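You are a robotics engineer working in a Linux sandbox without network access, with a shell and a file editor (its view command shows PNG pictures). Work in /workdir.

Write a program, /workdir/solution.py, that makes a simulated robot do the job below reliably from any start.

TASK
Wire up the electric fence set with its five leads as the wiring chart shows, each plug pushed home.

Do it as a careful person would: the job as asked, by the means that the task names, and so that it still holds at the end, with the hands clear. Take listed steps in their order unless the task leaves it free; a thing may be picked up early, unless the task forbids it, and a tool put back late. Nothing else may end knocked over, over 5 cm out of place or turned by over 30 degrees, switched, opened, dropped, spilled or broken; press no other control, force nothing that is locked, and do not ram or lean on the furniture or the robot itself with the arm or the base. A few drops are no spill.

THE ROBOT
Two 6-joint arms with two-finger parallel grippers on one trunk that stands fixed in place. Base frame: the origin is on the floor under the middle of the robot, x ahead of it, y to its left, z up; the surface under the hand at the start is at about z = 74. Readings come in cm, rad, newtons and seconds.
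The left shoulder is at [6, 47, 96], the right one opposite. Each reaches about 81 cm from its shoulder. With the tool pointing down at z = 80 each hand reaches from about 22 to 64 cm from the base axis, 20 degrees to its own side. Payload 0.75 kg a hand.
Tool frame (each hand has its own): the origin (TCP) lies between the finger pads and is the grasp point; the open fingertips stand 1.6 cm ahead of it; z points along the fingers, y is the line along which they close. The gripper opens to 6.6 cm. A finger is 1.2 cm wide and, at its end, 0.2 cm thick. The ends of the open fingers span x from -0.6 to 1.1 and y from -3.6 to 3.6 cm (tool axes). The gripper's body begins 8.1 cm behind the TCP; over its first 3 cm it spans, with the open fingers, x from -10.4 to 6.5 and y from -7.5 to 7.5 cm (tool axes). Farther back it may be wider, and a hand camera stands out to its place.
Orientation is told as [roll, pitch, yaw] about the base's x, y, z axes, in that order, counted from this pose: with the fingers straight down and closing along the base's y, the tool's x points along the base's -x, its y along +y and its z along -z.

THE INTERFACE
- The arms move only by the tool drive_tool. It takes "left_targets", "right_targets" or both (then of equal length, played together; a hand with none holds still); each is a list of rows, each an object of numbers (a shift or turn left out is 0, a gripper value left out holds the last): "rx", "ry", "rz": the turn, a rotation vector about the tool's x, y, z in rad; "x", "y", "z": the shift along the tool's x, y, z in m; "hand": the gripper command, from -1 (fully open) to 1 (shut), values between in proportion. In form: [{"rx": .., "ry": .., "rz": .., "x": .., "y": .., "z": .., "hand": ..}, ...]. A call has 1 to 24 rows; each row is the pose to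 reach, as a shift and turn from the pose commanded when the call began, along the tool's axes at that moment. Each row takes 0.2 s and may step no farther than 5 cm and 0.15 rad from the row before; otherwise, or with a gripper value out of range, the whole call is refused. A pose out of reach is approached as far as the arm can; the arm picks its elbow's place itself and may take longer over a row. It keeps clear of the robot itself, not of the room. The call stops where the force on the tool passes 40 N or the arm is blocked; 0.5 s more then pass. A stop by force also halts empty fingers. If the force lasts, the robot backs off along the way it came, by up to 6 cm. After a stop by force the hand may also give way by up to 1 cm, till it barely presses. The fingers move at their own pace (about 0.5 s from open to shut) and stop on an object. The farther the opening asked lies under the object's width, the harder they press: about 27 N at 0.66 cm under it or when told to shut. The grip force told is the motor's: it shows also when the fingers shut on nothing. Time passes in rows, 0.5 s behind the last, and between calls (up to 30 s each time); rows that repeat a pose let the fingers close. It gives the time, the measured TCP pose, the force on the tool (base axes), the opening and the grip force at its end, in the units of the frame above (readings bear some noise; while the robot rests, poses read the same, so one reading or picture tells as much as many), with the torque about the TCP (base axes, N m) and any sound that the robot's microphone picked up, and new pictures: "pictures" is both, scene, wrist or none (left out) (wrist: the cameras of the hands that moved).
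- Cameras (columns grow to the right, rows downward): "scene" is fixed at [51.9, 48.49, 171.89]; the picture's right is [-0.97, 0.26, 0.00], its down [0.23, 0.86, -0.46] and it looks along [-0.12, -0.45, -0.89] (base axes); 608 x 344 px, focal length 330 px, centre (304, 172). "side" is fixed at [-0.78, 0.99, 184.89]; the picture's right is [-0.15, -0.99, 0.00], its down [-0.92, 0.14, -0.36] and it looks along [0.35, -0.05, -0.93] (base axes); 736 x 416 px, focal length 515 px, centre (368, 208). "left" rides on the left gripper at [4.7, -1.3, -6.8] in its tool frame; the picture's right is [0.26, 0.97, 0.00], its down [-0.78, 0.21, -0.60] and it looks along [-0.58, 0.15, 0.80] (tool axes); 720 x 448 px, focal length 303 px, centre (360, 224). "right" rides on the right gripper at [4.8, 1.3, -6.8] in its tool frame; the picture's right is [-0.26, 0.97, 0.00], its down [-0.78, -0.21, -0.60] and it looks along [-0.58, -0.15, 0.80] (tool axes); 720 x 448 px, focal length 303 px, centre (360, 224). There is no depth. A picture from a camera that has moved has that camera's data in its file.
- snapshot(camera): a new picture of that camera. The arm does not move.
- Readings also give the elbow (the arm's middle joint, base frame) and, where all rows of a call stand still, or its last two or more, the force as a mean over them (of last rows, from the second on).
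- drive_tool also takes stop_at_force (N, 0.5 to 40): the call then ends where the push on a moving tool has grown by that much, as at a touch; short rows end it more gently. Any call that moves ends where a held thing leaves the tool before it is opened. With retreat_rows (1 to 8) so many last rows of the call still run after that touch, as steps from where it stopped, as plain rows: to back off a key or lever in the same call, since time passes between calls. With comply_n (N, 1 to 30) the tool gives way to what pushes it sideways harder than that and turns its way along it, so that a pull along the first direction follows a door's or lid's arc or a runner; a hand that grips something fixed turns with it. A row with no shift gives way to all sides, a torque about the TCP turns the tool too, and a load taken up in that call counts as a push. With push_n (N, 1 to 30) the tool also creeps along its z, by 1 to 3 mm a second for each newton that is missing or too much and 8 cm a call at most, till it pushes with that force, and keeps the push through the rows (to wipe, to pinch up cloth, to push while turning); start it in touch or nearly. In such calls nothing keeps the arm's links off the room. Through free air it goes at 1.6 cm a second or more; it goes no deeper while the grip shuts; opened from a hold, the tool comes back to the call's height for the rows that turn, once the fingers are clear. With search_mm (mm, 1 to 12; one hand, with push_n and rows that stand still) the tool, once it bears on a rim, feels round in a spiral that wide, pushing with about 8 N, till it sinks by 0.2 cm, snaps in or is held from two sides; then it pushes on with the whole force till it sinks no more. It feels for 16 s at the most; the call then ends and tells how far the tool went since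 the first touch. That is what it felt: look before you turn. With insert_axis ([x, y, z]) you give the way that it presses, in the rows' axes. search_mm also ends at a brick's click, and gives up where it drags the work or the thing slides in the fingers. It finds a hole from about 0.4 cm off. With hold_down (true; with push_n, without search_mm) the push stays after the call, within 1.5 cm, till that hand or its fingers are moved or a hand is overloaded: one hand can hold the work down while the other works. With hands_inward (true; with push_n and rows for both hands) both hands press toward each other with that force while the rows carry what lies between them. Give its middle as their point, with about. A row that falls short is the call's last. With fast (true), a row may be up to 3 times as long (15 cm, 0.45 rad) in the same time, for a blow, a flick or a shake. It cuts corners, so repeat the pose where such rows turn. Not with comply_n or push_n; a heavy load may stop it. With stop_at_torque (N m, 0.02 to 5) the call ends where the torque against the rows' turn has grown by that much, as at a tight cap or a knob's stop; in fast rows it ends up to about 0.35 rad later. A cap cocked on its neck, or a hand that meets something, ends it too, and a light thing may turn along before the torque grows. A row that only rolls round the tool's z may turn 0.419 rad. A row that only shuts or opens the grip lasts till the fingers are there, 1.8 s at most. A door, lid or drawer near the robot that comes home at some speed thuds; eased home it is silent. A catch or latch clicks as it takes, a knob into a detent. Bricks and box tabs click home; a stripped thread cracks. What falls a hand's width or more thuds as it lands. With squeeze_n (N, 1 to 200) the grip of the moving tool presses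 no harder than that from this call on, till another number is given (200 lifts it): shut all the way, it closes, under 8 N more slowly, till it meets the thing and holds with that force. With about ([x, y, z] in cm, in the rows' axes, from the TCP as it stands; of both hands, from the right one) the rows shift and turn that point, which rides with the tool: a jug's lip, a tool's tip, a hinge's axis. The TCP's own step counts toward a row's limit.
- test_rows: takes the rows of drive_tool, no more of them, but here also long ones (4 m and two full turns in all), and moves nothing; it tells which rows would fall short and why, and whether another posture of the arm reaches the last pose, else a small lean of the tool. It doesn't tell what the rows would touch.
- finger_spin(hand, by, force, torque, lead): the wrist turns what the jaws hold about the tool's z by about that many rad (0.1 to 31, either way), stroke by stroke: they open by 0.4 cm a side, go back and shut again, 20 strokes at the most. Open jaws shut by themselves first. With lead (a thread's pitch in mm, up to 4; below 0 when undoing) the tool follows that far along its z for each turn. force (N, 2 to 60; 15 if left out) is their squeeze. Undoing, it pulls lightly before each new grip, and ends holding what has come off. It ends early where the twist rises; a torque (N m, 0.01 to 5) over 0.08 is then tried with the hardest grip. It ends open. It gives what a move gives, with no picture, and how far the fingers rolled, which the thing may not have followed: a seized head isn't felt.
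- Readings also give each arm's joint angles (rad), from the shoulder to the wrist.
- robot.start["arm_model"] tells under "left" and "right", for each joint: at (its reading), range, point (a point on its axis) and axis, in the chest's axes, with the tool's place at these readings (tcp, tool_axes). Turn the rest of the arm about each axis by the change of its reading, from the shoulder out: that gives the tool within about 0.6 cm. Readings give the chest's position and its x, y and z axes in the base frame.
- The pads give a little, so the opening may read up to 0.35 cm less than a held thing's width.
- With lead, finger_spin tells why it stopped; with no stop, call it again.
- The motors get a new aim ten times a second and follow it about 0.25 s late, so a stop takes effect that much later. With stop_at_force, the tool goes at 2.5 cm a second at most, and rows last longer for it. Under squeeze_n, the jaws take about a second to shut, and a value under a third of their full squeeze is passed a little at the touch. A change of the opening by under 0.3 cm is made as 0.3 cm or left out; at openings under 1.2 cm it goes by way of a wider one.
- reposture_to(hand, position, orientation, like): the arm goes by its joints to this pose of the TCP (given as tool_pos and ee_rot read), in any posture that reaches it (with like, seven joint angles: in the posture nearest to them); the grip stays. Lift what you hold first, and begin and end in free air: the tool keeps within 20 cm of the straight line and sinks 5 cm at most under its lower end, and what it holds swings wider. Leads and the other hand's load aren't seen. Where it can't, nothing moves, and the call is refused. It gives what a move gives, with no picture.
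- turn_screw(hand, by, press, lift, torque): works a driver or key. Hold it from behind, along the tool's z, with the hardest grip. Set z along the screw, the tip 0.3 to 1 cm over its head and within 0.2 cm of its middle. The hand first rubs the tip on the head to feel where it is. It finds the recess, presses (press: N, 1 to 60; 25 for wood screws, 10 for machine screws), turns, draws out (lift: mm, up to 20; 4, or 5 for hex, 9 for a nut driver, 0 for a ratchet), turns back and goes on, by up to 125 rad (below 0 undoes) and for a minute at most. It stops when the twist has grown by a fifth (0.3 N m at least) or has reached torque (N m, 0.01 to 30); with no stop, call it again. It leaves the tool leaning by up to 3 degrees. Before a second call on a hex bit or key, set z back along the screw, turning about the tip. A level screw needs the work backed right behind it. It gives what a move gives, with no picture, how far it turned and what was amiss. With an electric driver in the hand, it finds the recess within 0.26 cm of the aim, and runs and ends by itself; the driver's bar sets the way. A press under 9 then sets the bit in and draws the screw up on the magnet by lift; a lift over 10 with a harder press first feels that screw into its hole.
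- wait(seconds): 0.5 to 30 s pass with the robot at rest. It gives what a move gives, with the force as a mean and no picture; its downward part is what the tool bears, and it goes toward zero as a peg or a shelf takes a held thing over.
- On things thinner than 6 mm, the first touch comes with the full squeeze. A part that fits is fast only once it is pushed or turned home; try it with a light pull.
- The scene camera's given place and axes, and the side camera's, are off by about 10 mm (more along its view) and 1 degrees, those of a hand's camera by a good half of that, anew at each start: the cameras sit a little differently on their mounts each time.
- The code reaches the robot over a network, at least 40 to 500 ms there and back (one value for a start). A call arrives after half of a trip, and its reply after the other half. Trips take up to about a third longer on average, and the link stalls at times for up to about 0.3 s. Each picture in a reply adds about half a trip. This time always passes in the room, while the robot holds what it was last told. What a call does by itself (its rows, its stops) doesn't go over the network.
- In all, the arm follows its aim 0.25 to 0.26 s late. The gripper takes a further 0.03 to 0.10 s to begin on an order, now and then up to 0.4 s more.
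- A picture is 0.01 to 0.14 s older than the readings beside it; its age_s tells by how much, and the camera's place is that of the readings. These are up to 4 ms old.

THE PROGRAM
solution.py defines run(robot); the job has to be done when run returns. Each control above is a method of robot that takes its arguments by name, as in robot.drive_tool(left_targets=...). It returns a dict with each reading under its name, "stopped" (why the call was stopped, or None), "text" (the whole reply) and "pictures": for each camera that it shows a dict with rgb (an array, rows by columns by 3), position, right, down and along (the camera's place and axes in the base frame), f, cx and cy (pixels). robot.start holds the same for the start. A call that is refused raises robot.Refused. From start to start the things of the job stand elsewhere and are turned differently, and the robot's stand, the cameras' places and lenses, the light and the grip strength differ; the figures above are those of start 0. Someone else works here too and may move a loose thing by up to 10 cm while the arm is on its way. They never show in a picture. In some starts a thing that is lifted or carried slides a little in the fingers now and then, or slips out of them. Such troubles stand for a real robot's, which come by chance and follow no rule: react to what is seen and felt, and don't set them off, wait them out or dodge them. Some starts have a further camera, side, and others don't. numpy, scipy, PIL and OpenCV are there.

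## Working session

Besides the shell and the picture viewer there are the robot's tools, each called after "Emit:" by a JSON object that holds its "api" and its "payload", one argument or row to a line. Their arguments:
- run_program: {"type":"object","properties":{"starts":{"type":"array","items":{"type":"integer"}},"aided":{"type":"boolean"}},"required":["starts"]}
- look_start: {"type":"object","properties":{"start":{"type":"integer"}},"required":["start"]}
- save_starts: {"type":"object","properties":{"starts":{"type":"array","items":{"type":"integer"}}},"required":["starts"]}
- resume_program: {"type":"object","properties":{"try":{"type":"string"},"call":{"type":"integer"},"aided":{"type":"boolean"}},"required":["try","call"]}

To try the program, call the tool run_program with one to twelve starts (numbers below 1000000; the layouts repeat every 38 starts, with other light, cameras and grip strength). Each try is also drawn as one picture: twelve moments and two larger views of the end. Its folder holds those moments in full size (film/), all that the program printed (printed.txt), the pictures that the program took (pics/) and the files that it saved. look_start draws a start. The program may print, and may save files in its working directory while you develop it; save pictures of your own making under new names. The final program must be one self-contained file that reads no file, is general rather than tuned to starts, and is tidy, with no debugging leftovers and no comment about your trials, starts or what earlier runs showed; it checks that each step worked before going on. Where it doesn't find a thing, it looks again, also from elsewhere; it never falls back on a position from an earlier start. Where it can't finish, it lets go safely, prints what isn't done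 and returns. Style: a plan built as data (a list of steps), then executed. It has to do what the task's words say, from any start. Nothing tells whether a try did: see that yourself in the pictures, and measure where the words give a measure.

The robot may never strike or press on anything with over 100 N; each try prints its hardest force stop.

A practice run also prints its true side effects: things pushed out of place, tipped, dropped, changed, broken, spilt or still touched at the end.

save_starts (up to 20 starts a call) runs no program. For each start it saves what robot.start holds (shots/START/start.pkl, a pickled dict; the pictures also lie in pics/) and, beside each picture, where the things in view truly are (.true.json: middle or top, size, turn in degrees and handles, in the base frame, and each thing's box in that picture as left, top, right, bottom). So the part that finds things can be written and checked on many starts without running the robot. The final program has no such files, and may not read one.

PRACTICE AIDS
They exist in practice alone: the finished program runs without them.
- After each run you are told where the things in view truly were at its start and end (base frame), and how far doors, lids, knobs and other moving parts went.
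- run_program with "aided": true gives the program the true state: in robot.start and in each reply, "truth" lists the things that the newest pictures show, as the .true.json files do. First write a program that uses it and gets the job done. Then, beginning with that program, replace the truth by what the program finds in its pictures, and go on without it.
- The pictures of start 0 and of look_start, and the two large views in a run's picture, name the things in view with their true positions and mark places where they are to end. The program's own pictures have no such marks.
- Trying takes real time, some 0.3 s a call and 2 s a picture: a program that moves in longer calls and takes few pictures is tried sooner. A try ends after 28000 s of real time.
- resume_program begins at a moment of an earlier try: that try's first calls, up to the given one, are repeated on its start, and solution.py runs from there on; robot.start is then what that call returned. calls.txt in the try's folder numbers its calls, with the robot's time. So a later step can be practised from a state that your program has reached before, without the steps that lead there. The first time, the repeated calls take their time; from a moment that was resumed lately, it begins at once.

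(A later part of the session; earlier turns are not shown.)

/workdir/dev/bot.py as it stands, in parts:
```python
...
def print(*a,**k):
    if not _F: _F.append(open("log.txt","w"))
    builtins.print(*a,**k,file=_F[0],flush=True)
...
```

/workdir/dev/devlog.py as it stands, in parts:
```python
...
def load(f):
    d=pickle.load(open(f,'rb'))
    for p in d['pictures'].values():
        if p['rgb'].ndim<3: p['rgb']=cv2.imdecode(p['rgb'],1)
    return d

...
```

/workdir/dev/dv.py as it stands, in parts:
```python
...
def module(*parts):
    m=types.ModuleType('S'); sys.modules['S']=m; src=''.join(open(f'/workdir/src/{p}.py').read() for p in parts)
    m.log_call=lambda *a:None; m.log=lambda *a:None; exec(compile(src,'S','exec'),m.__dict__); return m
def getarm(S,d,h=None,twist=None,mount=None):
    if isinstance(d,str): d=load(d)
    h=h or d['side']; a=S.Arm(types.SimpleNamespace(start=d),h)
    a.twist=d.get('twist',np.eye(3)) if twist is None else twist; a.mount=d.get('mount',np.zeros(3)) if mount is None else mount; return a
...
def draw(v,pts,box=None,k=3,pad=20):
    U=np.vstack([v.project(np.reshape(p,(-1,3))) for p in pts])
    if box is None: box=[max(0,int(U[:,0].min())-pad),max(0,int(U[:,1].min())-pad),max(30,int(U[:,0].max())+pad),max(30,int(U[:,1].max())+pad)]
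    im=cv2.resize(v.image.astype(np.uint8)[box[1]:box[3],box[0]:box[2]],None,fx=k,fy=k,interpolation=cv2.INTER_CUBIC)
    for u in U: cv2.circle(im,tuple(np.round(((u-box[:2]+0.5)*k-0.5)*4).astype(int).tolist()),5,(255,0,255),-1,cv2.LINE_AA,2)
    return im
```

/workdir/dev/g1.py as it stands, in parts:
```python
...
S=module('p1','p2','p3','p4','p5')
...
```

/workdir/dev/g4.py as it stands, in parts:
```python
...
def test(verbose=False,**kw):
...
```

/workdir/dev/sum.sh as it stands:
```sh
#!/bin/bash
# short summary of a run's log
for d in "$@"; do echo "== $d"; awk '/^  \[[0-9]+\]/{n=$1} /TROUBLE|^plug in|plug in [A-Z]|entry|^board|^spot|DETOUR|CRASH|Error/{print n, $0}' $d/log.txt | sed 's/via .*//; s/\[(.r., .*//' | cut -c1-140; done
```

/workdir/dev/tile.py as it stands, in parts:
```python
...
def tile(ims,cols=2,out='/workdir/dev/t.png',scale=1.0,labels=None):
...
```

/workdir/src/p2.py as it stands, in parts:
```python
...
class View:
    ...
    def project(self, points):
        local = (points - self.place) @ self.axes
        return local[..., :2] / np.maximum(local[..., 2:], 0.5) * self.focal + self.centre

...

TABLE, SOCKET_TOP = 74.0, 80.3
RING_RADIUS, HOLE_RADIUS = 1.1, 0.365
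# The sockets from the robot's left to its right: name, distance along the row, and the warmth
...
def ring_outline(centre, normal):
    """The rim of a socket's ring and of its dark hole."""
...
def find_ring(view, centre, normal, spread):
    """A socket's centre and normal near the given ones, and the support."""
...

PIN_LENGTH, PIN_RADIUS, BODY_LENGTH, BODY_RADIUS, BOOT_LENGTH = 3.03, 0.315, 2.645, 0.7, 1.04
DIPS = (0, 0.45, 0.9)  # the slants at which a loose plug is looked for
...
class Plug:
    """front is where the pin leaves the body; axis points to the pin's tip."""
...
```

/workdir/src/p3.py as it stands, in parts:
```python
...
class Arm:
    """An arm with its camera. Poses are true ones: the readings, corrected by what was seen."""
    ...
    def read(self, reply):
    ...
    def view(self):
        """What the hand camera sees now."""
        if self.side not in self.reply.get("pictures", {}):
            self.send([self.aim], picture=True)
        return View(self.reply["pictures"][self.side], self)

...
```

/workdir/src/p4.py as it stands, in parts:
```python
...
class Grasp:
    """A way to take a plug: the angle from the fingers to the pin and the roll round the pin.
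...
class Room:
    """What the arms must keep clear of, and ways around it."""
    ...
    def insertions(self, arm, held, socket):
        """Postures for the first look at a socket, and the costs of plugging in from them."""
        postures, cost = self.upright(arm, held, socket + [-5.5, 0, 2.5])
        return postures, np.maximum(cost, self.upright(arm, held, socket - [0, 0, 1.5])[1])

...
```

View /workdir/dev/t.png

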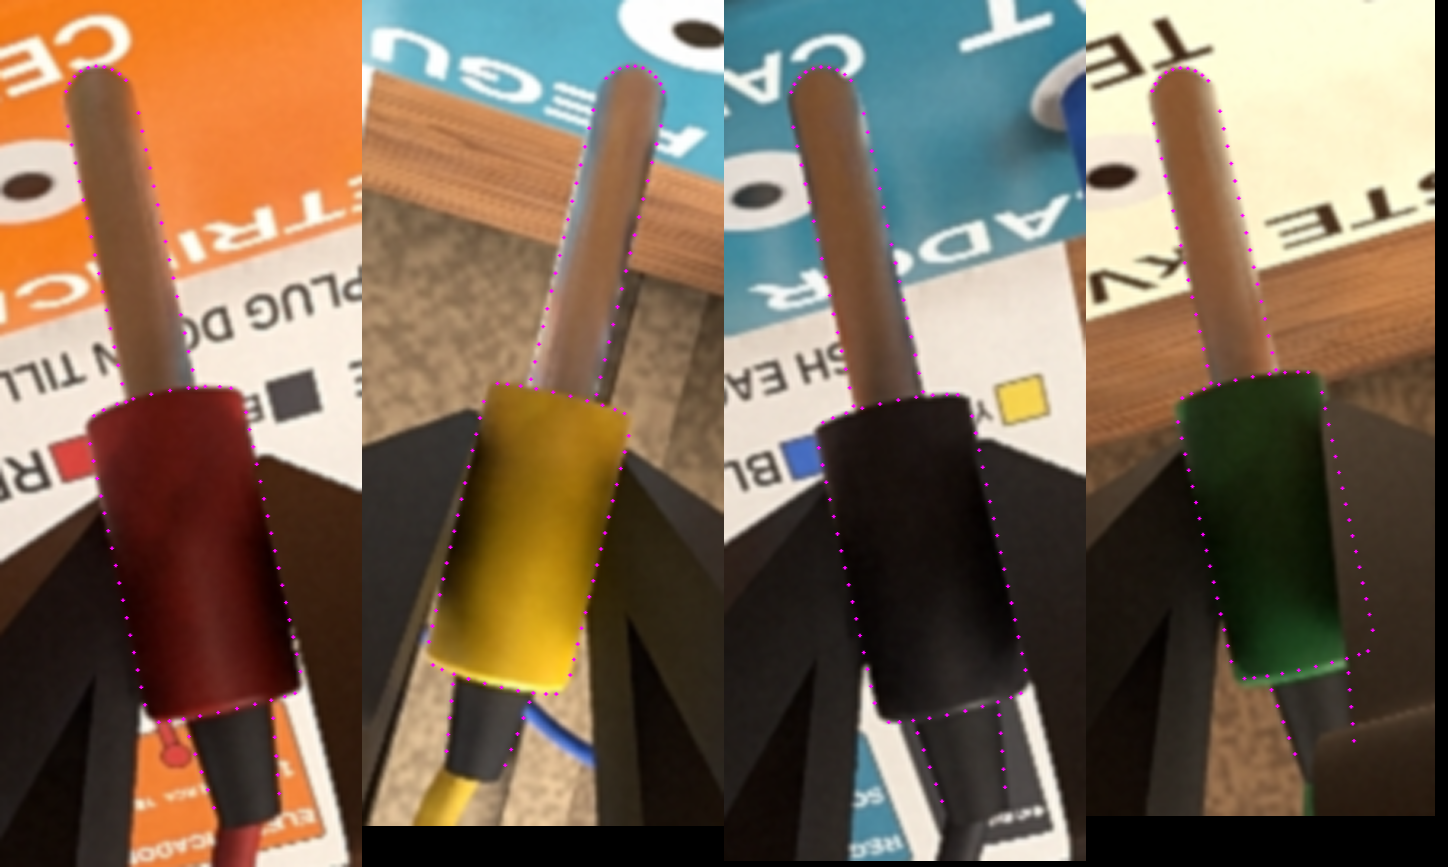

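```bash
cd /workdir/dev; cat > g6.py <<'E'
from g4 import *
S.__dict__.update(PIN_LENGTH=2.99,BODY_LENGTH=2.585,BOOT_LENGTH=1.0,BODY_RADIUS=0.685,PIN_RADIUS=0.309)
for r in (1.1,1.11,1.12):
    test(RING_RADIUS=r,HOLE_RADIUS=0.363*r/1.1)
test(True,RING_RADIUS=1.11,HOLE_RADIUS=0.366)
E
python g6.py
```

```text
{'RING_RADIUS': 1.1, 'HOLE_RADIUS': 0.363} 
 mean [0.121, 0.025, -0.045, 0.158, 0.007, -0.058, 0.637, 0.809, 0.013] 
 std  [0.086, 0.094, 0.04, 0.114, 0.099, 0.091, 0.063, 0.147, 0.022]
{'RING_RADIUS': 1.11, 'HOLE_RADIUS': 0.36629999999999996} 
 mean [0.027, 0.029, -0.0, 0.063, 0.015, -0.012, 0.637, 0.809, 0.013] 
 std  [0.081, 0.095, 0.039, 0.108, 0.104, 0.091, 0.063, 0.147, 0.022]
{'RING_RADIUS': 1.12, 'HOLE_RADIUS': 0.3696} 
 mean [-0.064, 0.033, 0.042, -0.03, 0.023, 0.032, 0.637, 0.809, 0.013] 
 std  [0.08, 0.102, 0.041, 0.103, 0.115, 0.09, 0.063, 0.147, 0.022]
0 l 43 ring blu 1 [-0.04  0.11 -0.02  0.03  0.2  -0.02  0.69  0.84  0.02] 3
0 l 44 ring blu 1 [-0.12  0.1   0.03 -0.05  0.1   0.03  0.62  0.84  0.05] 1
0 l 46 last blu 1 [-0.08  0.01 -0.   -0.12  0.07 -0.    0.65  0.88  0.01] 1
0 l 58 ring blu 1 [-0.1   0.04  0.07 -0.15  0.04  0.07  0.6   0.96  0.02] 1
0 l 60 last blu 1 [-0.03  0.01  0.04 -0.09  0.03  0.03  0.64  0.94  0.  ] 1
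0 l 118 ring blu 3 [-0.03  0.16  0.07   nan   nan   nan  0.66  0.94 -0.03] 1
0 l 119 ring blu 3 [-0.09  0.04  0.06   nan   nan   nan  0.63  0.9  -0.03] 1
0 l 121 last blu 3 [-0.05 -0.01 -0.02   nan   nan   nan  0.68  0.69 -0.03] 1
0 l 136 ring blu 3 [-0.03  0.1  -0.01   nan   nan   nan  0.62  0.94  0.04] 3
0 l 138 last blu 3 [0.   0.01 0.04  nan  nan  nan 0.67 0.94 0.03] 3
0 r 175 ring gre 9 [-0.02  0.21 -0.03   nan   nan   nan  0.67  0.49  0.03] 3
0 r 176 ring gre 9 [ 0.04  0.05 -0.06   nan   nan   nan  0.66  0.45  0.01] 1
0 r 178 last gre 9 [-0.05  0.06  0.01   nan   nan   nan  0.65  0.49  0.  ] 2
0 l 399 ring yel 2 [0.12 0.18 0.    nan  nan  nan 0.72 0.94 0.01] 2
0 l 400 ring yel 2 [-0.07  0.1   0.02   nan   nan   nan  0.69  0.88  0.01] 1
0 l 402 last yel 2 [-0.01 -0.01  0.     nan   nan   nan  0.7   0.75 -0.  ] 1
0 l 413 ring yel 2 [-0.01  0.09  0.01   nan   nan   nan  0.67  0.95  0.01] 1
0 l 415 last yel 2 [-0.06 -0.01  0.03   nan   nan   nan  0.7   0.94  0.02] 2
0 l 429 ring yel 2 [-0.02  0.11  0.03   nan   nan   nan  0.67  0.93 -0.01] 1
0 l 431 last yel 2 [-0.06  0.02 -0.01   nan   nan   nan  0.7   0.78  0.01] 1
0 r 683 ring red 6 [0.09 0.15 0.01 0.12 0.1  0.   0.69 0.75 0.02] 3
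0 r 684 ring red 6 [0.08 0.04 0.03 0.13 0.07 0.03 0.71 0.81 0.04] 2
0 r 686 last red 6 [ 0.04 -0.02 -0.    0.03 -0.03 -0.    0.66  0.78  0.01] 2
0 r 729 ring bla 4 [ 0.12  0.11 -0.02  0.23  0.11 -0.03  0.66  0.73  0.01] 4
0 r 730 ring bla 4 [ 0.1   0.05 -0.03  0.17  0.07 -0.03  0.63  0.78  0.02] 2
0 r 732 last bla 4 [ 0.11  0.04 -0.02  0.24 -0.06 -0.02  0.67  0.86  0.02] 2
0 r 747 ring bla 4 [ 0.05  0.04 -0.02  0.13  0.04 -0.03  0.67  0.88  0.  ] 2
0 r 749 last bla 4 [ 0.    0.06  0.02  0.03 -0.03  0.02  0.67  0.88  0.02] 2
0 r 760 ring bla 4 [0.07 0.09 0.   0.09 0.07 0.   0.68 0.73 0.02] 2
0 r 762 last bla 4 [ 0.   -0.02 -0.02  0.07 -0.03 -0.02  0.65  0.88 -0.01] 1
0 r 793 ring bla 5 [ 0.1   0.17 -0.02  0.17  0.15 -0.02  0.71  0.81  0.02] 3
0 r 794 ring bla 5 [ 0.06  0.13  0.04  0.02  0.23 -0.46  0.69  0.84 -0.01] 2
0 r 796 last bla 5 [ 0.06  0.05 -0.01   nan   nan   nan  0.69  0.82  0.01] 1
2 r 41 ring gre 9 [ 0.14  0.01 -0.01   nan   nan   nan  0.52  0.4   0.05] 2
2 r 42 ring gre 9 [ 0.14  0.   -0.06   nan   nan   nan  0.49  0.44  0.05] 2
2 r 44 last gre 9 [ 0.1  -0.07 -0.06   nan   nan   nan  0.49  0.49  0.04] 3
2 r 246 ring gre 7 [ 0.05  0.06  0.04  0.03  0.05  0.04  0.58  0.75 -0.  ] 1
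2 r 247 ring gre 7 [-0.01 -0.02  0.09  0.06 -0.01  0.09  0.57  0.92 -0.02] 1
2 r 249 last gre 7 [ 0.03  0.    0.04 -0.01  0.01  0.04  0.53  0.87  0.  ] 1
2 l 268 ring yel 0 [ 0.14 -0.31 -0.03  0.19 -0.26 -0.04  0.72  0.93  0.01] 3
2 l 269 ring yel 0 [ 0.01 -0.1   0.01  0.08 -0.1   0.01  0.68  0.94  0.02] 1
2 l 271 last yel 0 [-0.09 -0.02 -0.02 -0.04 -0.04 -0.02  0.7   0.87  0.02] 1
2 l 504 ring blu 1 [ 0.21 -0.28 -0.06  0.3  -0.25 -0.06  0.67  0.95  0.01] 3
2 l 505 ring blu 1 [-0.   -0.05  0.01  0.04 -0.02  0.01  0.6   0.88 -0.01] 1
2 l 507 last blu 1 [-0.06 -0.03  0.01 -0.1  -0.03  0.01  0.6   0.93  0.02] 1
2 r 799 ring red 6 [ 0.11  0.02  0.02  0.15 -0.02  0.02  0.58  0.77 -0.02] 2
2 r 800 ring red 6 [-0.02  0.06 -0.01  0.04 -0.02 -0.01  0.55  0.83  0.02] 2
2 r 802 last red 6 [ 0.01  0.08  0.01  0.07  0.02  0.01  0.55  0.88 -0.01] 1
2 r 836 ring bla 5 [ 0.14 -0.05 -0.07   nan   nan   nan  0.53  0.69  0.05] 5
2 r 837 ring bla 5 [ 0.17 -0.08 -0.13   nan   nan   nan  0.52  0.82  0.06] 3
2 r 839 last bla 5 [ 0.21 -0.02 -0.04   nan   nan   nan  0.52  0.89  0.07] 3
{'RING_RADIUS': 1.11, 'HOLE_RADIUS': 0.366} 
 mean [0.029, 0.029, -0.001, 0.064, 0.015, -0.013, 0.637, 0.809, 0.013] 
 std  [0.083, 0.095, 0.039, 0.109, 0.104, 0.091, 0.063, 0.147, 0.022]
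```

```bash
cd /workdir/dev; cat > g7.py <<'E'
from dv import *
import json
S=module('p1','p2','p3','p4','p5')
st=pickle.load(open('../shots/0/start.pkl','rb'))
arms={h:S.Arm(types.SimpleNamespace(start=st),h) for h in ('left','right')}
import truth
print(open('truth.py').read()[:600])
for ang in (52,57,62):
  held=S.Grasp(np.radians(ang),0).held(S.Plug(np.zeros(3),S.X_AXIS))
  print('angle',ang)
  for sx in (50,55,60):
    for sy in (17.5,27.5,37.5):
        room=S.Room((sx,sy,0)); out=''
        for k in range(10):
            for h in (('left',) if k<4 else ('left','right') if k<6 else ('right',)):
                q,c=room.insertions(arms[h],held,room.sockets[k])
                a,b=c[0::2].min(),c[1::2].min()
                out+=' %s%d:%4s/%-4s'%(h[0],k,'X' if a>=1000 else '%.1f'%a,'X' if b>=1000 else '%.1f'%b)
        print(sx,sy,out)
E
python g7.py
```

```text
import json,glob,numpy as np
def truth(i):
    T={}
    for f in glob.glob(f'/workdir/shots/{i}/pics/*.true.json'):
        for t in json.load(open(f))['things']:
            T[(t['name'],tuple(t['centre']))]=t
    return list(T.values())
if __name__=='__main__':
    names=set()
    for i in range(38):
        T=truth(i)
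        names|={t['name'] for t in T}
        s=f'{i:2d} '
        for c in ['yellow','blue','black','red','green']:
            P=sorted([t for t in T if t['name']==c+' jack plug'],key=lambda t:-t['centre'][1])
            s+=c[0:3]+' '+' '.join('(%4.0f,%4.0f)'%(t['centre'][0
angle 52
50 17.5  l0: 0.0/0.0  l1: 0.0/0.0  l2: 0.3/0.3  l3: 1.6/1.6  l4:   X/X    r4: 0.0/0.0  l5:   X/X    r5: 0.0/0.0  r6: 0.0/0.0  r7: 0.0/0.0  r8: 0.6/0.0  r9: 0.2/0.0 
50 27.5  l0: 0.0/0.0  l1: 0.0/0.0  l2: 0.0/0.0  l3: 0.0/0.0  l4: 0.4/0.4  r4: 0.0/0.0  l5: 3.4/3.4  r5: 0.0/0.0  r6: 0.0/0.0  r7: 0.0/0.0  r8: 0.0/0.0  r9: 0.2/0.0 
50 37.5  l0: 0.2/0.0  l1: 0.0/0.0  l2: 0.0/0.0  l3: 0.0/0.0  l4: 0.0/0.0  r4: 0.7/0.7  l5: 0.2/0.2  r5: 0.0/0.0  r6: 0.0/0.0  r7: 0.0/0.0  r8: 0.0/0.0  r9: 0.0/0.0 
55 17.5  l0: 0.0/0.0  l1: 0.0/0.0  l2: 1.0/1.0  l3: 3.0/3.0  l4:   X/X    r4: 0.0/0.0  l5:   X/X    r5: 0.0/0.0  r6: 0.0/0.0  r7: 0.0/0.0  r8: 0.2/0.2  r9: 0.2/0.2 
55 27.5  l0: 0.0/0.0  l1: 0.0/0.0  l2: 0.0/0.0  l3: 0.2/0.2  l4: 1.1/1.1  r4: 0.0/0.0  l5:   X/X    r5: 0.0/0.0  r6: 0.0/0.0  r7: 0.0/0.0  r8: 0.0/0.0  r9: 0.2/0.2 
55 37.5  l0: 0.0/0.0  l1: 0.0/0.0  l2: 0.0/0.0  l3: 0.0/0.0  l4: 0.0/0.0  r4: 1.6/1.6  l5: 0.9/0.9  r5: 0.0/0.0  r6: 0.0/0.0  r7: 0.0/0.0  r8: 0.0/0.0  r9: 0.0/0.0 
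60 17.5  l0: 0.0/0.0  l1: 0.0/0.0  l2: 2.3/2.3  l3:   X/X    l4:   X/X    r4: 0.0/0.0  l5:   X/X    r5: 0.0/0.0  r6: 0.0/0.0  r7: 0.2/0.2  r8: 0.4/0.4  r9: 0.2/0.2 
60 27.5  l0: 0.0/0.0  l1: 0.0/0.0  l2: 0.2/0.2  l3: 0.9/0.9  l4: 2.4/2.4  r4: 0.2/0.2  l5:   X/X    r5: 0.0/0.0  r6: 0.0/0.0  r7: 0.0/0.0  r8: 0.2/0.2  r9: 0.2/0.2 
60 37.5  l0: 0.2/0.2  l1: 0.0/0.0  l2: 0.0/0.0  l3: 0.0/0.0  l4: 0.2/0.2  r4: 3.4/3.4  l5: 2.1/2.1  r5: 0.4/0.4  r6: 0.0/0.0  r7: 0.0/0.0  r8: 0.0/0.0  r9: 0.2/0.2 
angle 57
50 17.5  l0: 0.0/0.0  l1: 0.0/0.0  l2: 0.3/0.3  l3: 1.5/1.5  l4: 3.5/3.5  r4: 0.0/0.0  l5:   X/X    r5: 0.0/0.0  r6: 0.0/0.0  r7: 0.2/0.0  r8: 0.7/0.0  r9: 0.5/0.0 
50 27.5  l0: 0.0/0.0  l1: 0.0/0.0  l2: 0.0/0.0  l3: 0.0/0.0  l4: 0.4/0.4  r4: 0.0/0.0  l5: 3.1/3.1  r5: 0.0/0.0  r6: 0.0/0.0  r7: 0.0/0.0  r8: 0.2/0.0  r9: 0.7/0.0 
50 37.5  l0: 0.2/0.0  l1: 0.0/0.0  l2: 0.0/0.0  l3: 0.0/0.0  l4: 0.0/0.0  r4: 0.7/0.7  l5: 0.2/0.2  r5: 0.0/0.0  r6: 0.0/0.0  r7: 0.0/0.0  r8: 0.0/0.0  r9: 0.1/0.0 
55 17.5  l0: 0.0/0.0  l1: 0.0/0.0  l2: 1.0/1.0  l3: 2.5/2.5  l4:   X/X    r4: 0.0/0.0  l5:   X/X    r5: 0.0/0.0  r6: 0.0/0.0  r7: 0.2/0.0  r8: 0.7/0.0  r9: 0.2/0.0 
55 27.5  l0: 0.0/0.0  l1: 0.0/0.0  l2: 0.0/0.0  l3: 0.2/0.2  l4: 1.0/1.0  r4: 0.0/0.0  l5:   X/X    r5: 0.0/0.0  r6: 0.0/0.0  r7: 0.0/0.0  r8: 0.2/0.0  r9: 0.2/0.0 
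55 37.5  l0: 0.2/0.0  l1: 0.0/0.0  l2: 0.0/0.0  l3: 0.0/0.0  l4: 0.0/0.0  r4: 1.5/1.5  l5: 0.8/0.8  r5: 0.0/0.0  r6: 0.0/0.0  r7: 0.0/0.0  r8: 0.0/0.0  r9: 0.0/0.0 
60 17.5  l0: 0.0/0.0  l1: 0.1/0.1  l2: 2.0/2.0  l3:   X/X    l4:   X/X    r4: 0.0/0.0  l5:   X/X    r5: 0.0/0.0  r6: 0.0/0.0  r7: 0.0/0.0  r8: 0.2/0.0  r9: 0.2/0.0 
60 27.5  l0: 0.0/0.0  l1: 0.0/0.0  l2: 0.2/0.2  l3: 0.9/0.9  l4: 2.2/2.2  r4: 0.2/0.2  l5:   X/X    r5: 0.0/0.0  r6: 0.0/0.0  r7: 0.0/0.0  r8: 0.0/0.0  r9: 0.2/0.0 
60 37.5  l0: 0.1/0.0  l1: 0.0/0.0  l2: 0.0/0.0  l3: 0.0/0.0  l4: 0.2/0.2  r4: 3.4/3.4  l5: 1.9/1.9  r5: 0.3/0.3  r6: 0.0/0.0  r7: 0.0/0.0  r8: 0.0/0.0  r9: 0.0/0.0 
angle 62
50 17.5  l0: 0.0/0.0  l1: 0.0/0.0  l2: 0.4/0.4  l3: 1.5/1.5  l4: 3.3/3.3  r4: 0.0/0.0  l5:   X/X    r5: 0.0/0.0  r6: 0.2/0.0  r7: 0.3/0.0  r8: 1.3/0.0  r9: 0.7/0.0 
50 27.5  l0: 0.0/0.0  l1: 0.0/0.0  l2: 0.0/0.0  l3: 0.0/0.0  l4: 0.5/0.5  r4: 0.0/0.0  l5: 3.0/3.0  r5: 0.0/0.0  r6: 0.0/0.0  r7: 0.0/0.0  r8: 0.4/0.0  r9: 0.7/0.0 
50 37.5  l0: 0.6/0.0  l1: 0.0/0.0  l2: 0.0/0.0  l3: 0.0/0.0  l4: 0.0/0.0  r4: 0.7/0.7  l5: 0.3/0.3  r5: 0.0/0.0  r6: 0.0/0.0  r7: 0.0/0.0  r8: 0.0/0.0  r9: 0.2/0.0 
55 17.5  l0: 0.0/0.0  l1: 0.0/0.0  l2: 1.0/1.0  l3: 2.4/2.4  l4:   X/X    r4: 0.0/0.0  l5:   X/X    r5: 0.0/0.0  r6: 0.0/0.0  r7: 0.2/0.0  r8: 0.7/0.0  r9: 0.6/0.0 
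55 27.5  l0: 0.0/0.0  l1: 0.0/0.0  l2: 0.0/0.0  l3: 0.2/0.2  l4: 1.1/1.1  r4: 0.0/0.0  l5:   X/X    r5: 0.0/0.0  r6: 0.0/0.0  r7: 0.0/0.0  r8: 0.2/0.0  r9: 0.7/0.0 
55 37.5  l0: 0.2/0.0  l1: 0.0/0.0  l2: 0.0/0.0  l3: 0.0/0.0  l4: 0.0/0.0  r4: 1.4/1.4  l5: 0.9/0.9  r5: 0.1/0.1  r6: 0.0/0.0  r7: 0.0/0.0  r8: 0.0/0.0  r9: 0.2/0.0 
60 17.5  l0: 0.0/0.0  l1: 0.1/0.1  l2: 2.0/2.0  l3:   X/X    l4:   X/X    r4: 0.0/0.0  l5:   X/X    r5: 0.0/0.0  r6: 0.0/0.0  r7: 0.2/0.0  r8: 0.7/0.0  r9: 0.2/0.0 
60 27.5  l0: 0.0/0.0  l1: 0.0/0.0  l2: 0.2/0.2  l3: 0.9/0.9  l4: 2.1/2.1  r4: 0.2/0.2  l5:   X/X    r5: 0.0/0.0  r6: 0.0/0.0  r7: 0.0/0.0  r8: 0.2/0.0  r9: 0.2/0.0 
60 37.5  l0: 0.2/0.0  l1: 0.0/0.0  l2: 0.0/0.0  l3: 0.0/0.0  l4: 0.2/0.2  r4: 2.6/2.6  l5: 1.8/1.8  r5: 0.4/0.4  r6: 0.0/0.0  r7: 0.0/0.0  r8: 0.0/0.0  r9: 0.0/0.0 
```

```bash
cd /workdir; grep -n -B14 "no longer" runs/022_start0/log.txt | cut -c1-170 | tail -16; grep -n -B9 "no longer" runs/022_start2/log.txt | cut -c1-170; bash dev/sum.sh runs/022_start2 | grep -v "DETOUR\|spot"
```

```text
1458-     candidate red [ 39.02 -34.52  74.37] [-0.98  0.17  0.03] dip 0 colour 1.60 support 0.55
1459-     candidate red [ 38.76 -34.42  74.87] [-0.95  0.12 -0.29] dip 0.45 colour 1.70 support 0.58
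1460-     candidate red [ 38.76 -34.4   75.09] [-0.89  0.09 -0.45] dip 0.9 colour 1.61 support 0.54
1461-   refind [ 38.85 -34.46  74.69] [-0.97  0.14 -0.18] moved [-0.1  -0.19  0.45] 0.59 2
1462-  [710] t=1050 r n=4 p=[ 38.38 -34.37  77.21] e=[0.56 0.13 0.53] F=[2 0 2] w=2.75 q=[ 0.43  0.34  2.24 -0.26  0.42  0.76] PIC  
1463-     candidate red [ 38.88 -34.5   74.77] [-0.98  0.19  0.02] dip 0 colour 1.50 support 0.46
1464-     candidate red [ 38.87 -34.52  74.61] [-0.87  0.04 -0.5 ] dip 0.45 colour 1.61 support 0.48
1465-     candidate red [ 37.53 -33.72  76.51] [-0.53 -0.13 -0.84] dip 0.9 colour 1.18 support 0.34
1466-     candidate red [ 39.01 -34.54  74.68] [-0.98  0.2   0.07] dip 0 colour 1.50 support 0.41
1467-     candidate red [ 38.88 -34.52  74.61] [-0.87  0.04 -0.5 ] dip 0.45 colour 1.61 support 0.48
1468-     candidate red [ 38.87 -34.51  74.73] [-0.82  0.03 -0.57] dip 0.9 colour 1.60 support 0.50
1469-   refind [ 38.98 -34.56  74.52] [-0.85  0.04 -0.53] moved [ 0.12 -0.1  -0.17] 0.50 2
1470-  [711] t=1054 r n=13 p=[ 37.65 -34.44  76.57] e=[0.52 0.18 0.49] F=[1 0 2] w=2.75 q=[ 0.55  0.35  2.5  -2.12  0.34  2.61] PIC  
1471-   refind [ 39.61 -34.55  74.33] [-0.84  0.13 -0.53] moved [ 0.63  0.02 -0.19] 0.31 1
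1472:TROUBLE the red plug is no longer where it lay
1775-  [875] t=1272 r n=1 p=[ 39.73 -14.37  75.98] e=[ 0.13 -0.01  0.41] F=[-3 -4  3] w=1.24 q=[ 0.77  0.71  1.55 -0.02  0.9   2.7 ]   
1776-  [876] t=1273 r n=1 p=[ 39.73 -14.35  75.76] e=[0.28 0.17 0.68] F=[-4 -3  5] w=1.24 q=[ 0.78  0.71  1.55 -0.02  0.9   2.7 ]   
1777-  [877] t=1274 r n=1 p=[ 39.74 -14.35  75.75] e=[0.27 0.15 0.89] F=[-6 -7  9] w=1.24 q=[ 0.78  0.71  1.55 -0.02  0.9   2.7 ]   
1778-  [878] t=1275 r n=1 p=[ 39.75 -14.34  75.76] e=[0.01 0.01 0.01] F=[-1  0  5] w=1.24 q=[ 0.78  0.71  1.55 -0.02  0.9   2.7 ]   
1779-  [879] t=1276 r n=3 p=[ 39.95 -14.36  75.75] e=[ 0.21 -0.01 -0.  ] F=[1 0 3] w=2.74 q=[ 0.77  0.71  1.55 -0.02  0.89  2.7 ]   
1780-  [880] t=1277 r n=3 p=[ 39.8  -14.45  78.78] e=[-0.32 -0.47 -1.79] F=[ 2  1 -3] w=2.76 q=[ 0.77  0.65  1.55 -0.02  0.96  2.7 ]   
1781-grasp [55.  0.] 1 cost 1.1 direct
1782-  [881] t=1280 r n=11 p=[ 38.64 -16.97  80.42] e=[ 0.04  0.02 -0.12] F=[ 5  3 -3] w=2.76 q=[0.59 0.4  2.15 1.43 0.35 1.19] PIC  
1783-   refind [ 39.91 -14.87  74.9 ] [0.12 0.99 0.02] moved [ 0.34 -0.39  0.2 ] 0.21 1
1784:TROUBLE the black plug is no longer where it lay
--
1825-  [898] t=1310 r n=1 p=[ 39.36 -14.54  75.73] e=[-0.  0. -0.] F=[1 1 6] w=1.24 q=[ 0.78  0.7   1.58 -0.03  0.87  2.75]   
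1826-  [899] t=1311 r n=3 p=[ 39.56 -14.61  75.79] e=[ 0.2  -0.07  0.06] F=[ 2 -1  3] w=2.72 q=[ 0.78  0.69  1.58 -0.03  0.87  2.75]   
1827-  [900] t=1312 r n=3 p=[ 39.37 -14.83  78.75] e=[-0.35 -0.61 -1.86] F=[ 2  1 -4] w=2.76 q=[ 0.78  0.63  1.58 -0.03  0.95  2.75]   
1828-grasp [55.  0.] 1 cost 1.1 direct
1829-  [901] t=1315 r n=13 p=[ 38.78 -16.83  80.85] e=[0.55 0.41 1.53] F=[1 1 2] w=2.76 q=[0.59 0.39 2.14 1.41 0.35 1.21] PIC  
1830-     candidate black [ 37.77 -15.66  74.51] [-0.7   0.71  0.01] dip 0 colour 0.00 support 0.40
1831-     candidate black [ 38.43 -16.32  74.85] [-0.55  0.61 -0.57] dip 0.45 colour 0.00 support 0.44
1832-     candidate black [ 37.94 -15.8   76.41] [-0.38  0.43 -0.82] dip 0.9 colour 0.00 support 0.49
1833-   refind [ 39.98 -14.91  74.89] [ 0.3   0.95 -0.07] moved [ 0.41 -0.44  0.19] 0.19 1
1834:TROUBLE the black plug is no longer where it lay
== runs/022_start2
[12] board [49.89 27.57  0.  ] {'left': array([ 0.54, -0.62,  2.76]), 'right': array([-0.84,  1.15,  0.47])} 
[14] plug in green TESTE TERRA right [ 42.54 -39.56  74.32] 
[58]    entry 0 depth 0.61
[67] green plug in TESTE TERRA: home
[69] plug in green ELETRIFICADOR TERRA right [ 39.62 -23.06  74.22] 
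[126] TROUBLE the green plug does not come to lie well
[130] plug in green ELETRIFICADOR TERRA right [ 34.71 -27.7   73.96] 
[186] TROUBLE the green plug does not come to lie well
[190] plug in green ELETRIFICADOR TERRA right [ 34.54 -25.45  74.14] 
[254] TROUBLE the right arm stopped: stopped in row 1 (right hand): the held thing left the tool; the commanded pose is now the measured one
[258] plug in yellow PAINEL SOL left [41.32 30.98 74.44] 
[282]    entry 0 depth 0.32
[292] yellow plug in PAINEL SOL: home
[294] plug in yellow REGULADOR SOL left [38.25 10.58 74.52] 
[356] TROUBLE the yellow plug does not come to lie well
[360] plug in yellow REGULADOR SOL left [34.72 10.8  74.28] 
[424] TROUBLE the yellow plug does not come to lie well
[428] plug in yellow REGULADOR SOL left [34.98 10.32 74.33] 
[490] TROUBLE the yellow plug does not come to lie well
[493] plug in blue BATERIA 12 V left [31.35 33.15 74.5 ] 
[517]    entry 0 depth 0.86
[526] blue plug in BATERIA 12 V: home
[528] plug in blue REGULADOR BAT left [35.09 -1.35 74.1 ] 
[590] TROUBLE the blue plug does not come to lie well
[594] plug in blue REGULADOR BAT left [34.18  2.31 74.1 ] 
[661] TROUBLE the blue plug does not come to lie well
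[665] plug in blue REGULADOR BAT left [33.59  1.77 74.29] 
[729] TROUBLE the blue plug does not come to lie well
[733] plug in red TESTE CERCA right [ 27.24 -48.05  74.66] 
[759]    entry 0 depth 0.75
[768] red plug in TESTE CERCA: NOT home
[770] plug in red ELETRIFICADOR CERCA right [ 34.38 -16.07  74.36] 
[811]    entry 0 depth 0.86
[821] red plug in ELETRIFICADOR CERCA: home
[822] TROUBLE the right arm stopped: out of reach
[825] plug in black ELETRIFICADOR 12 V right [ 27.66 -28.93  74.41] 
[848]    entry 0 depth 0.73
[858] black plug in ELETRIFICADOR 12 V: home
[860] plug in black REGULADOR CARGA right [37.59 -1.24 74.5 ] 
[881] TROUBLE the black plug is no longer where it lay
[885] plug in black REGULADOR CARGA right [ 37.35 -15.79  74.25] 
[901] TROUBLE the black plug is no longer where it lay
```

```bash
cd /workdir/dev; cat > show.py <<'E'
from dv import *
# show.py RUN N...  (whole pictures)
run=sys.argv[1]; ims=[]
for n in sys.argv[2:]:
    d=load(f'../runs/{run}/d/{int(n):04d}.pkl'); ims.append(d['pictures'][d['side']]['rgb'])
tile(ims,2,labels=sys.argv[2:],scale=1 if len(ims)<=4 else 0.85)
E
python - <<'E'
import sys; sys.path.insert(0,'/workdir/dev')
from dv import *
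ims=[];L=[]
for run,n in (('022_start0',709),('022_start0',710),('022_start0',711),('022_start2',881),('022_start2',249),('022_start2',901)):
    d=load(f'/workdir/runs/{run}/d/{n:04d}.pkl'); ims.append(d['pictures'][d['side']]['rgb']); L.append(n)
    print(n,[(t['name'][:3],t['centre'],t['yaw'],t['tilt']) for t in d['truth'] if 'plug' in t['name']])
tile(ims,2,labels=L)
E
sed -n '/\[244\]/,/\[257\]/p' ../runs/022_start2/log.txt | cut -c1-200
```

```text
709 [('yel', [33.1, 21.5, 74.7], -106.0, 85), ('yel', [50.0, 6.2, 80.5], 95.0, 0), ('blu', [50.0, 17.0, 80.5], -78.0, 0), ('blu', [50.0, 1.0, 80.5], 46.0, 1), ('bla', [29.3, 6.5, 74.7], -180.0, 90), ('bla', [28.8, -21.8, 74.7], -177.0, 90), ('red', [50.0, -20.0, 80.5], -105.0, 1), ('red', [37.8, -34.2, 74.7], 98.0, 87), ('gre', [32.4, -28.0, 74.7], -108.0, 90), ('gre', [50.0, -42.5, 80.5], 101.0, 0)]
710 [('yel', [33.1, 21.5, 74.7], -106.0, 85), ('yel', [50.0, 6.2, 80.5], 95.0, 0), ('blu', [50.0, 17.0, 80.5], -78.0, 0), ('blu', [50.0, 1.0, 80.5], 46.0, 1), ('bla', [29.3, 6.5, 74.7], -180.0, 90), ('bla', [28.8, -21.8, 74.7], -177.0, 90), ('red', [50.0, -20.0, 80.5], -105.0, 1), ('red', [37.8, -34.2, 74.7], 98.0, 87), ('gre', [32.4, -28.0, 74.7], -108.0, 90), ('gre', [50.0, -42.5, 80.5], 101.0, 0)]
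711 [('yel', [33.1, 21.5, 74.7], -106.0, 85), ('yel', [50.0, 6.2, 80.5], 95.0, 0), ('blu', [50.0, 17.0, 80.5], -78.0, 0), ('blu', [50.0, 1.0, 80.5], 46.0, 1), ('bla', [29.3, 6.5, 74.7], -180.0, 90), ('bla', [28.8, -21.8, 74.7], -177.0, 90), ('red', [50.0, -20.0, 80.5], -105.0, 1), ('red', [37.8, -34.2, 74.7], 98.0, 87), ('gre', [32.4, -28.0, 74.7], -108.0, 90), ('gre', [50.0, -42.5, 80.5], 101.0, 0)]
881 [('yel', [50.0, 27.5, 80.5], -112.0, 0), ('yel', [35.9, 7.4, 74.7], 146.0, 90), ('blu', [50.0, 17.0, 80.5], -103.0, 0), ('blu', [33.0, 2.1, 74.7], 120.0, 90), ('bla', [36.5, -15.8, 74.7], -118.0, 89), ('bla', [50.0, -13.3, 80.5], 91.0, 0), ('red', [50.0, -20.0, 80.5], -81.0, 1), ('red', [58.4, -33.7, 74.7], 148.0, 90), ('gre', [61.6, -19.3, 74.7], 175.0, 90), ('gre', [50.0, -42.5, 80.5], 83.0, 0)]
249 [('yel', [41.6, 32.2, 74.7], 174.0, 90), ('yel', [37.7, -3.0, 74.7], 174.0, 90), ('blu', [31.5, 34.3, 74.7], -176.0, 90), ('blu', [33.9, -1.0, 74.7], -176.0, 90), ('bla', [22.8, -2.6, 74.7], -169.0, 90), ('bla', [28.1, -30.5, 74.7], -169.0, 90), ('red', [30.9, -14.3, 74.7], 174.0, 90), ('red', [27.1, -49.5, 74.7], 174.0, 90), ('gre', [49.7, -25.7, 83.8], -84.0, 1), ('gre', [50.0, -42.5, 80.5], 83.0, 0)]
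901 [('yel', [50.0, 27.5, 80.5], -112.0, 0), ('yel', [35.9, 7.4, 74.7], 146.0, 90), ('blu', [50.0, 17.0, 80.5], -103.0, 0), ('blu', [33.0, 2.1, 74.7], 120.0, 90), ('bla', [37.1, -14.9, 74.7], -134.0, 90), ('bla', [50.0, -13.3, 80.5], 91.0, 0), ('red', [50.0, -20.0, 80.5], -81.0, 1), ('red', [58.4, -33.7, 74.7], 148.0, 90), ('gre', [61.6, -19.3, 74.7], 175.0, 90), ('gre', [50.0, -42.5, 80.5], 83.0, 0)]
  [244] t=359 r n=5 p=[ 34.64 -28.59  79.19] e=[-0.85 -0.4  -1.2 ] F=[ 0  0 -4] w=1.1 q=[0.32 0.46 2.02 0.54 0.98 0.22] PIC  
   held [1.03 0.01 2.73] s 2.08 n 2.05 angle 65.2 skew 0.3 tip [3.78 0.02 4.  ] 0.58
  [245] t=363 r n=16 p=[ 42.73 -25.9   88.19] e=[ 0.13 -0.38  0.64] F=[-2 -4  2] w=1.1 q=[ 0.86  0.3   2.37  1.11 -0.9  -0.45]   
  [246] t=364 r n=4 p=[ 43.05 -23.8   87.39] e=[-0.05 -0.13  0.36] F=[-2 -4  2] w=1.1 q=[ 0.9   0.36  2.3   1.16 -0.91 -0.47] PIC  
   held [ 1.11 -0.04  2.85] s 2.18 n 2.14 angle 65.8 skew 0.5 tip [ 3.88 -0.01  4.09] 0.58
   ring [ 49.75 -25.99  80.46] moved [-0.37 -0.35  0.16] tilt [-0.32  0.29] 0.75
  [247] t=366 r n=5 p=[ 46.08 -24.58  86.48] e=[-0.   -0.05  0.44] F=[-3 -4  2] w=1.1 q=[ 0.81  0.42  2.25  1.06 -0.89 -0.45] PIC  
   held [ 1.13 -0.03  2.84] s 2.18 n 2.14 angle 66.0 skew 0.6 tip [3.9  0.01 4.07] 0.57
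   ring [ 49.73 -25.87  80.38] moved [ 0.02  0.08 -0.03] tilt [-0.05  0.11] 0.92
  [248] t=368 r n=2 p=[ 47.62 -25.91  86.09] e=[-0.01 -0.14  0.4 ] F=[-4 -3  2] w=1.1 q=[ 0.75  0.44  2.24  0.99 -0.88 -0.42]   
  [249] t=369 r n=2 p=[ 47.62 -25.83  85.9 ] e=[ 0.07 -0.15  0.28] F=[-4 -4  3] w=1.1 q=[ 0.75  0.45  2.23  1.   -0.88 -0.42] PIC  
   held [ 1.14 -0.04  2.84] s 2.19 n 2.13 angle 66.0 skew 0.5 tip [ 3.91 -0.02  4.07] 0.54
   last look [ 0.   -0.03  0.06] 0.87
  [250] t=370 r n=1 p=[ 47.63 -25.8   85.91] e=[0.34 0.18 0.55] F=[1 0 3] w=1.08 q=[ 0.76  0.45  2.23  1.01 -0.89 -0.42]   
   miss [-0.99  0.04 -2.72]
  [251] t=371 r n=1 p=[ 47.57 -25.77  85.89] e=[0.28 0.19 0.48] F=[2 0 2] w=1.08 q=[ 0.76  0.45  2.23  1.   -0.89 -0.41]   
   miss [-0.49 -0.34 -2.56]
  [252] t=371 r n=1 p=[ 47.56 -25.78  85.88] e=[0.27 0.1  0.43] F=[2 1 2] w=1.08 q=[ 0.76  0.45  2.23  1.   -0.89 -0.41]   
   miss [-0.39 -0.22 -2.46]
  [253] t=372 r n=1 p=[ 47.51 -25.85  85.52] e=[0.27 0.09 0.51] F=[0 0 2] w=1.08 q=[ 0.76  0.46  2.23  1.   -0.9  -0.41]   
   miss [0.22 0.79 1.18] held back 0.00
  [254] t=373 r n=1 p=[ 47.49 -25.88  85.13] e=[0.25 0.17 0.47] F=[0 0 2] w=0.0 q=[ 0.76  0.47  2.23  0.99 -0.9  -0.4 ]  stopped in row 1 (right hand): the held thing left the tool; the commanded pose
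TROUBLE the right arm stopped: stopped in row 1 (right hand): the held thing left the tool; the commanded pose is now the measured one
  [255] t=374 r n=3 p=[ 47.49 -25.93  85.1 ] e=[ 0.   -0.05 -0.03] F=[ 0  0 -1] w=2.8 q=[ 0.76  0.48  2.23  0.99 -0.91 -0.4 ]   
  [256] t=375 r n=2 p=[ 47.4  -25.93  88.57] e=[ 0.04  0.07 -0.89] F=[ 3  3 -4] w=2.8 q=[ 0.76  0.36  2.24  1.09 -0.85 -0.54]   
  [257] t=379 r n=16 p=[ 33.92 -50.1  103.83] e=[-0.25  0.05  0.03] F=[-4  2 -3] w=2.8 q=[-0.14 -0.27  1.93  0.04  1.46 -0.14]   
```

View /workdir/dev/t.png

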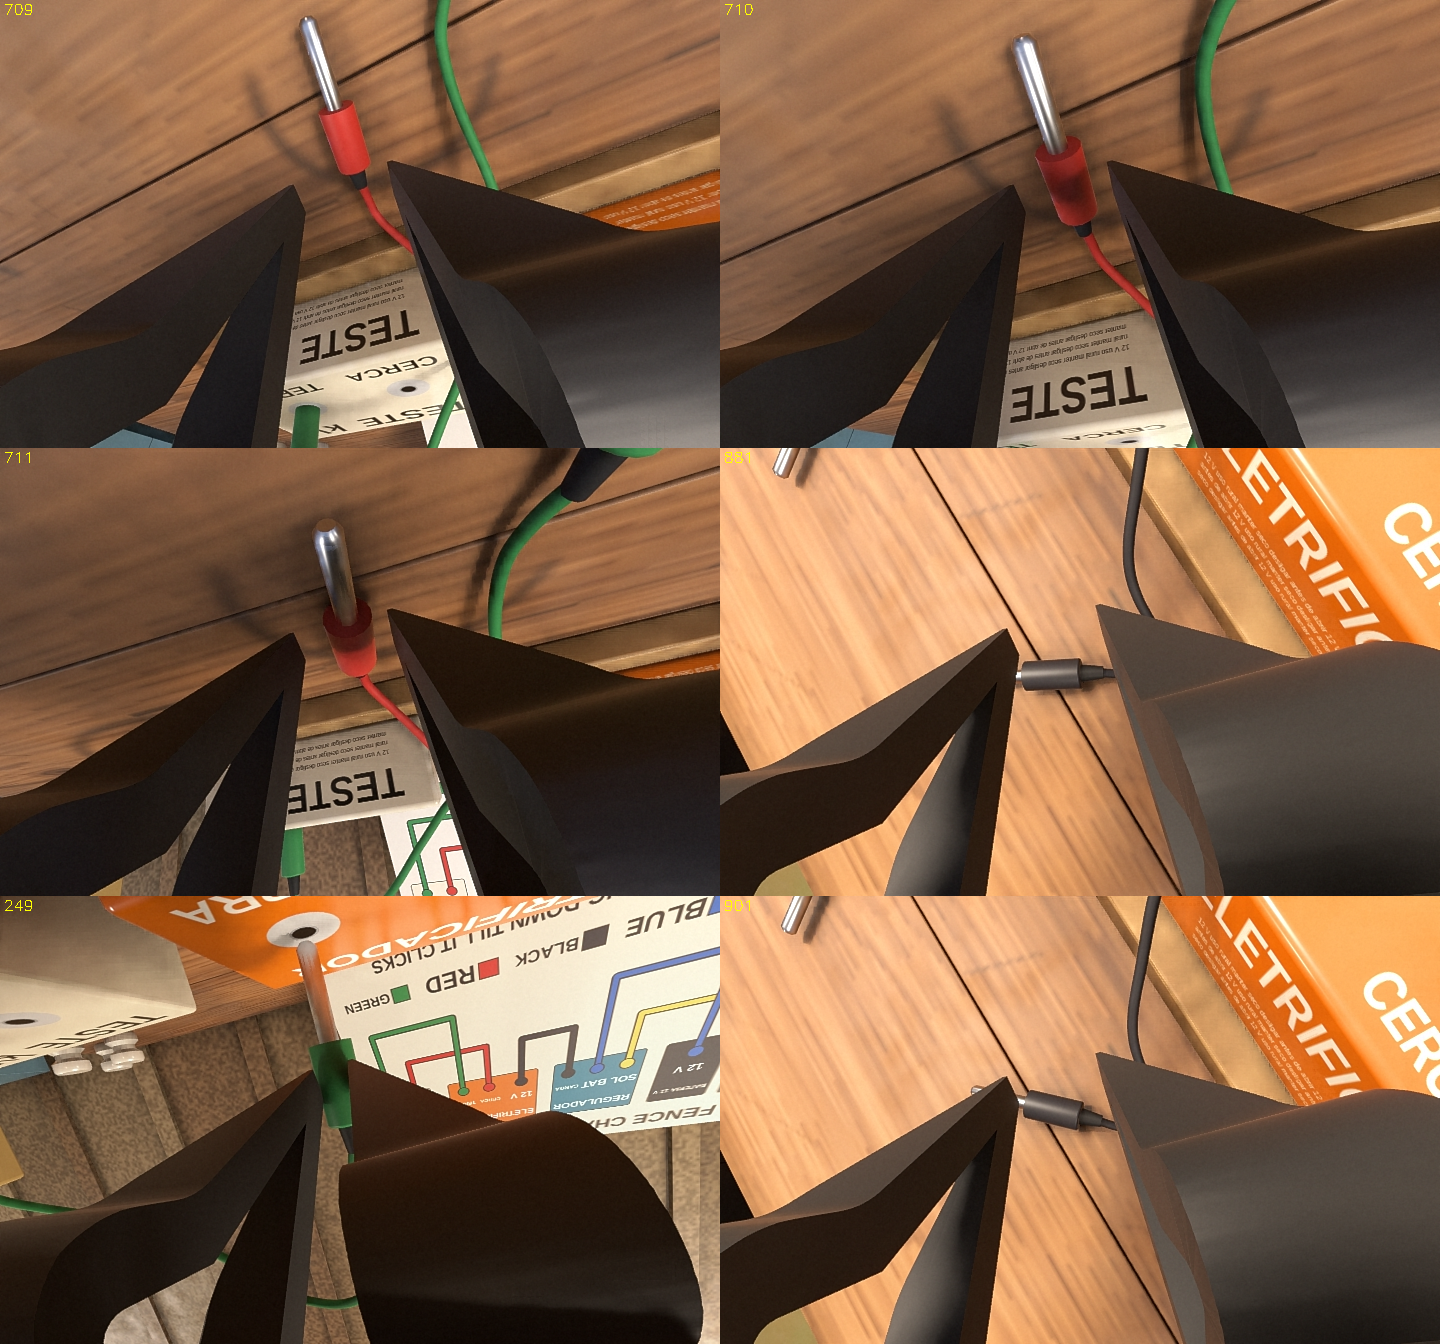

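```bash
cd /workdir; python - <<'E'
import re
s=open('src/p2.py').read()
s=s.replace("TABLE, SOCKET_TOP = 74.0, 80.3\nRING_RADIUS, HOLE_RADIUS = 1.1, 0.365","TABLE, SOCKET_TOP = 74.0, 80.22\nRING_RADIUS, HOLE_RADIUS = 1.11, 0.366")
s=s.replace("= 3.03, 0.315, 2.645, 0.7, 1.04","= 2.99, 0.309, 2.585, 0.685, 1.0")
open('src/p2.py','w').write(s)
E
sed -n '/\[744\]/,/\[749\]/p' runs/022_start2/log.txt | cut -c1-160; cd dev; cat > g8.py <<'E'
from dv import *
S=module('p1','p2','p3','p4','p5')
ims=[]
for run,n,c in (('022_start2',745,[49.9,-36.6,80.4]),('022_start2',746,[49.9,-36.6,80.4]),('022_start2',41,[49.9,-42.6,80.4]),('022_start2',42,[49.9,-42.6,80.4]),('022_start0',175,[49.8,-42.4,80.4]),('022_start0',176,[49.8,-42.4,80.4])):
    a=getarm(S,f'../runs/{run}/d/{n:04d}.pkl'); v=a.view()
    c,nn,s=S.find_ring(v,np.array(c),S.Z_AXIS,(0.7,0.7,0.3)); print(n,c,nn,s)
    u=v.project(c); box=[int(u[0])-50,max(0,int(u[1])-35),int(u[0])+50,max(0,int(u[1])-35)+70]
    ims.append(draw(v,[S.ring_outline(c,nn)[0]],box=box,k=4))
    im=v.image[box[1]:box[3],box[0]:box[2]]
    gx,gy=(cv2.Sobel(im,-1,*o)/8 for o in ((1,0),(0,1))); g=np.sqrt((gx**2+gy**2).sum(2))
    ims.append(cv2.resize(np.dstack([np.clip(g*25,0,255).astype(np.uint8)]*3),None,fx=4,fy=4))
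    raw=a.reply['pictures'][a.side]['rgb'][box[1]:box[3],box[0]:box[2]]
    ims.append(cv2.resize(raw,None,fx=4,fy=4,interpolation=cv2.INTER_CUBIC))
tile(ims,3)
E
python g8.py
```

```text
  [744] t=1073 r n=1 p=[ 43.64 -36.17  87.84] e=[-0.16  0.05  0.52] F=[-4 -2  1] w=1.26 q=[ 0.46  0.1   2.53  0.75 -0.55 -0.36]   
  [745] t=1074 r n=3 p=[ 44.14 -34.57  87.05] e=[-0.13 -0.13  0.16] F=[-4 -3  2] w=1.26 q=[ 0.51  0.15  2.49  0.8  -0.57 -0.37] PIC  
   held [ 0.96 -0.08  2.17] s 1.95 n 1.34 angle 58.3 skew -0.2 tip [ 3.53 -0.09  3.76] 0.52
   ring [ 50.67 -37.35  81.73] moved [ 0.5  -0.92  1.43] tilt [1.86 0.7 ] 0.40
  [746] t=1076 r n=6 p=[ 47.84 -35.79  87.5 ] e=[-0.14  0.15  0.15] F=[-4  0  2] w=1.26 q=[ 0.42  0.21  2.4   0.72 -0.55 -0.41] PIC  
   held [ 0.97 -0.1   2.2 ] s 1.97 n 1.37 angle 58.7 skew -0.1 tip [ 3.56 -0.11  3.77] 0.46
   ring [ 50.81 -37.16  81.9 ] moved [-0.03  0.13 -0.01] tilt [1.89 1.38] 0.37
  [747] t=1078 r n=3 p=[ 49.33 -36.89  87.33] e=[-0.33  0.11  0.24] F=[-5 -1  2] w=1.26 q=[ 0.37  0.23  2.35  0.74 -0.49 -0.48]   
  [748] t=1079 r n=2 p=[ 49.65 -37.05  87.23] e=[-0.02 -0.07  0.29] F=[-5 -1  1] w=1.26 q=[ 0.36  0.23  2.33  0.74 -0.47 -0.48] PIC  
   held [ 0.97 -0.1   2.18] s 1.95 n 1.37 angle 58.9 skew 0.0 tip [ 3.56 -0.1   3.75] 0.45
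   last look [0.04 0.02 0.07] 0.19
  [749] t=1080 r n=1 p=[ 49.65 -37.02  87.06] e=[ 0.04 -0.09  0.36] F=[-4 -1  2] w=1.26 q=[ 0.36  0.24  2.33  0.73 -0.47 -0.47]   
745 [ 49.98 -36.81  80.42] [0.   0.01 1.  ] 0.42353401237928484
746 [ 50.21 -36.74  80.45] [-0.03  0.    1.  ] 0.47736729352378227
41 [ 50.04 -42.78  80.42] [-0.    0.01  1.  ] 0.40091084569298047
42 [ 49.98 -42.7   80.42] [ 0. -0.  1.] 0.4358124905378722
175 [ 49.86 -42.83  80.36] [0.   0.03 1.  ] 0.4918470349966515
176 [ 49.82 -42.46  80.32] [0.01 0.   1.  ] 0.4480599978495181
```

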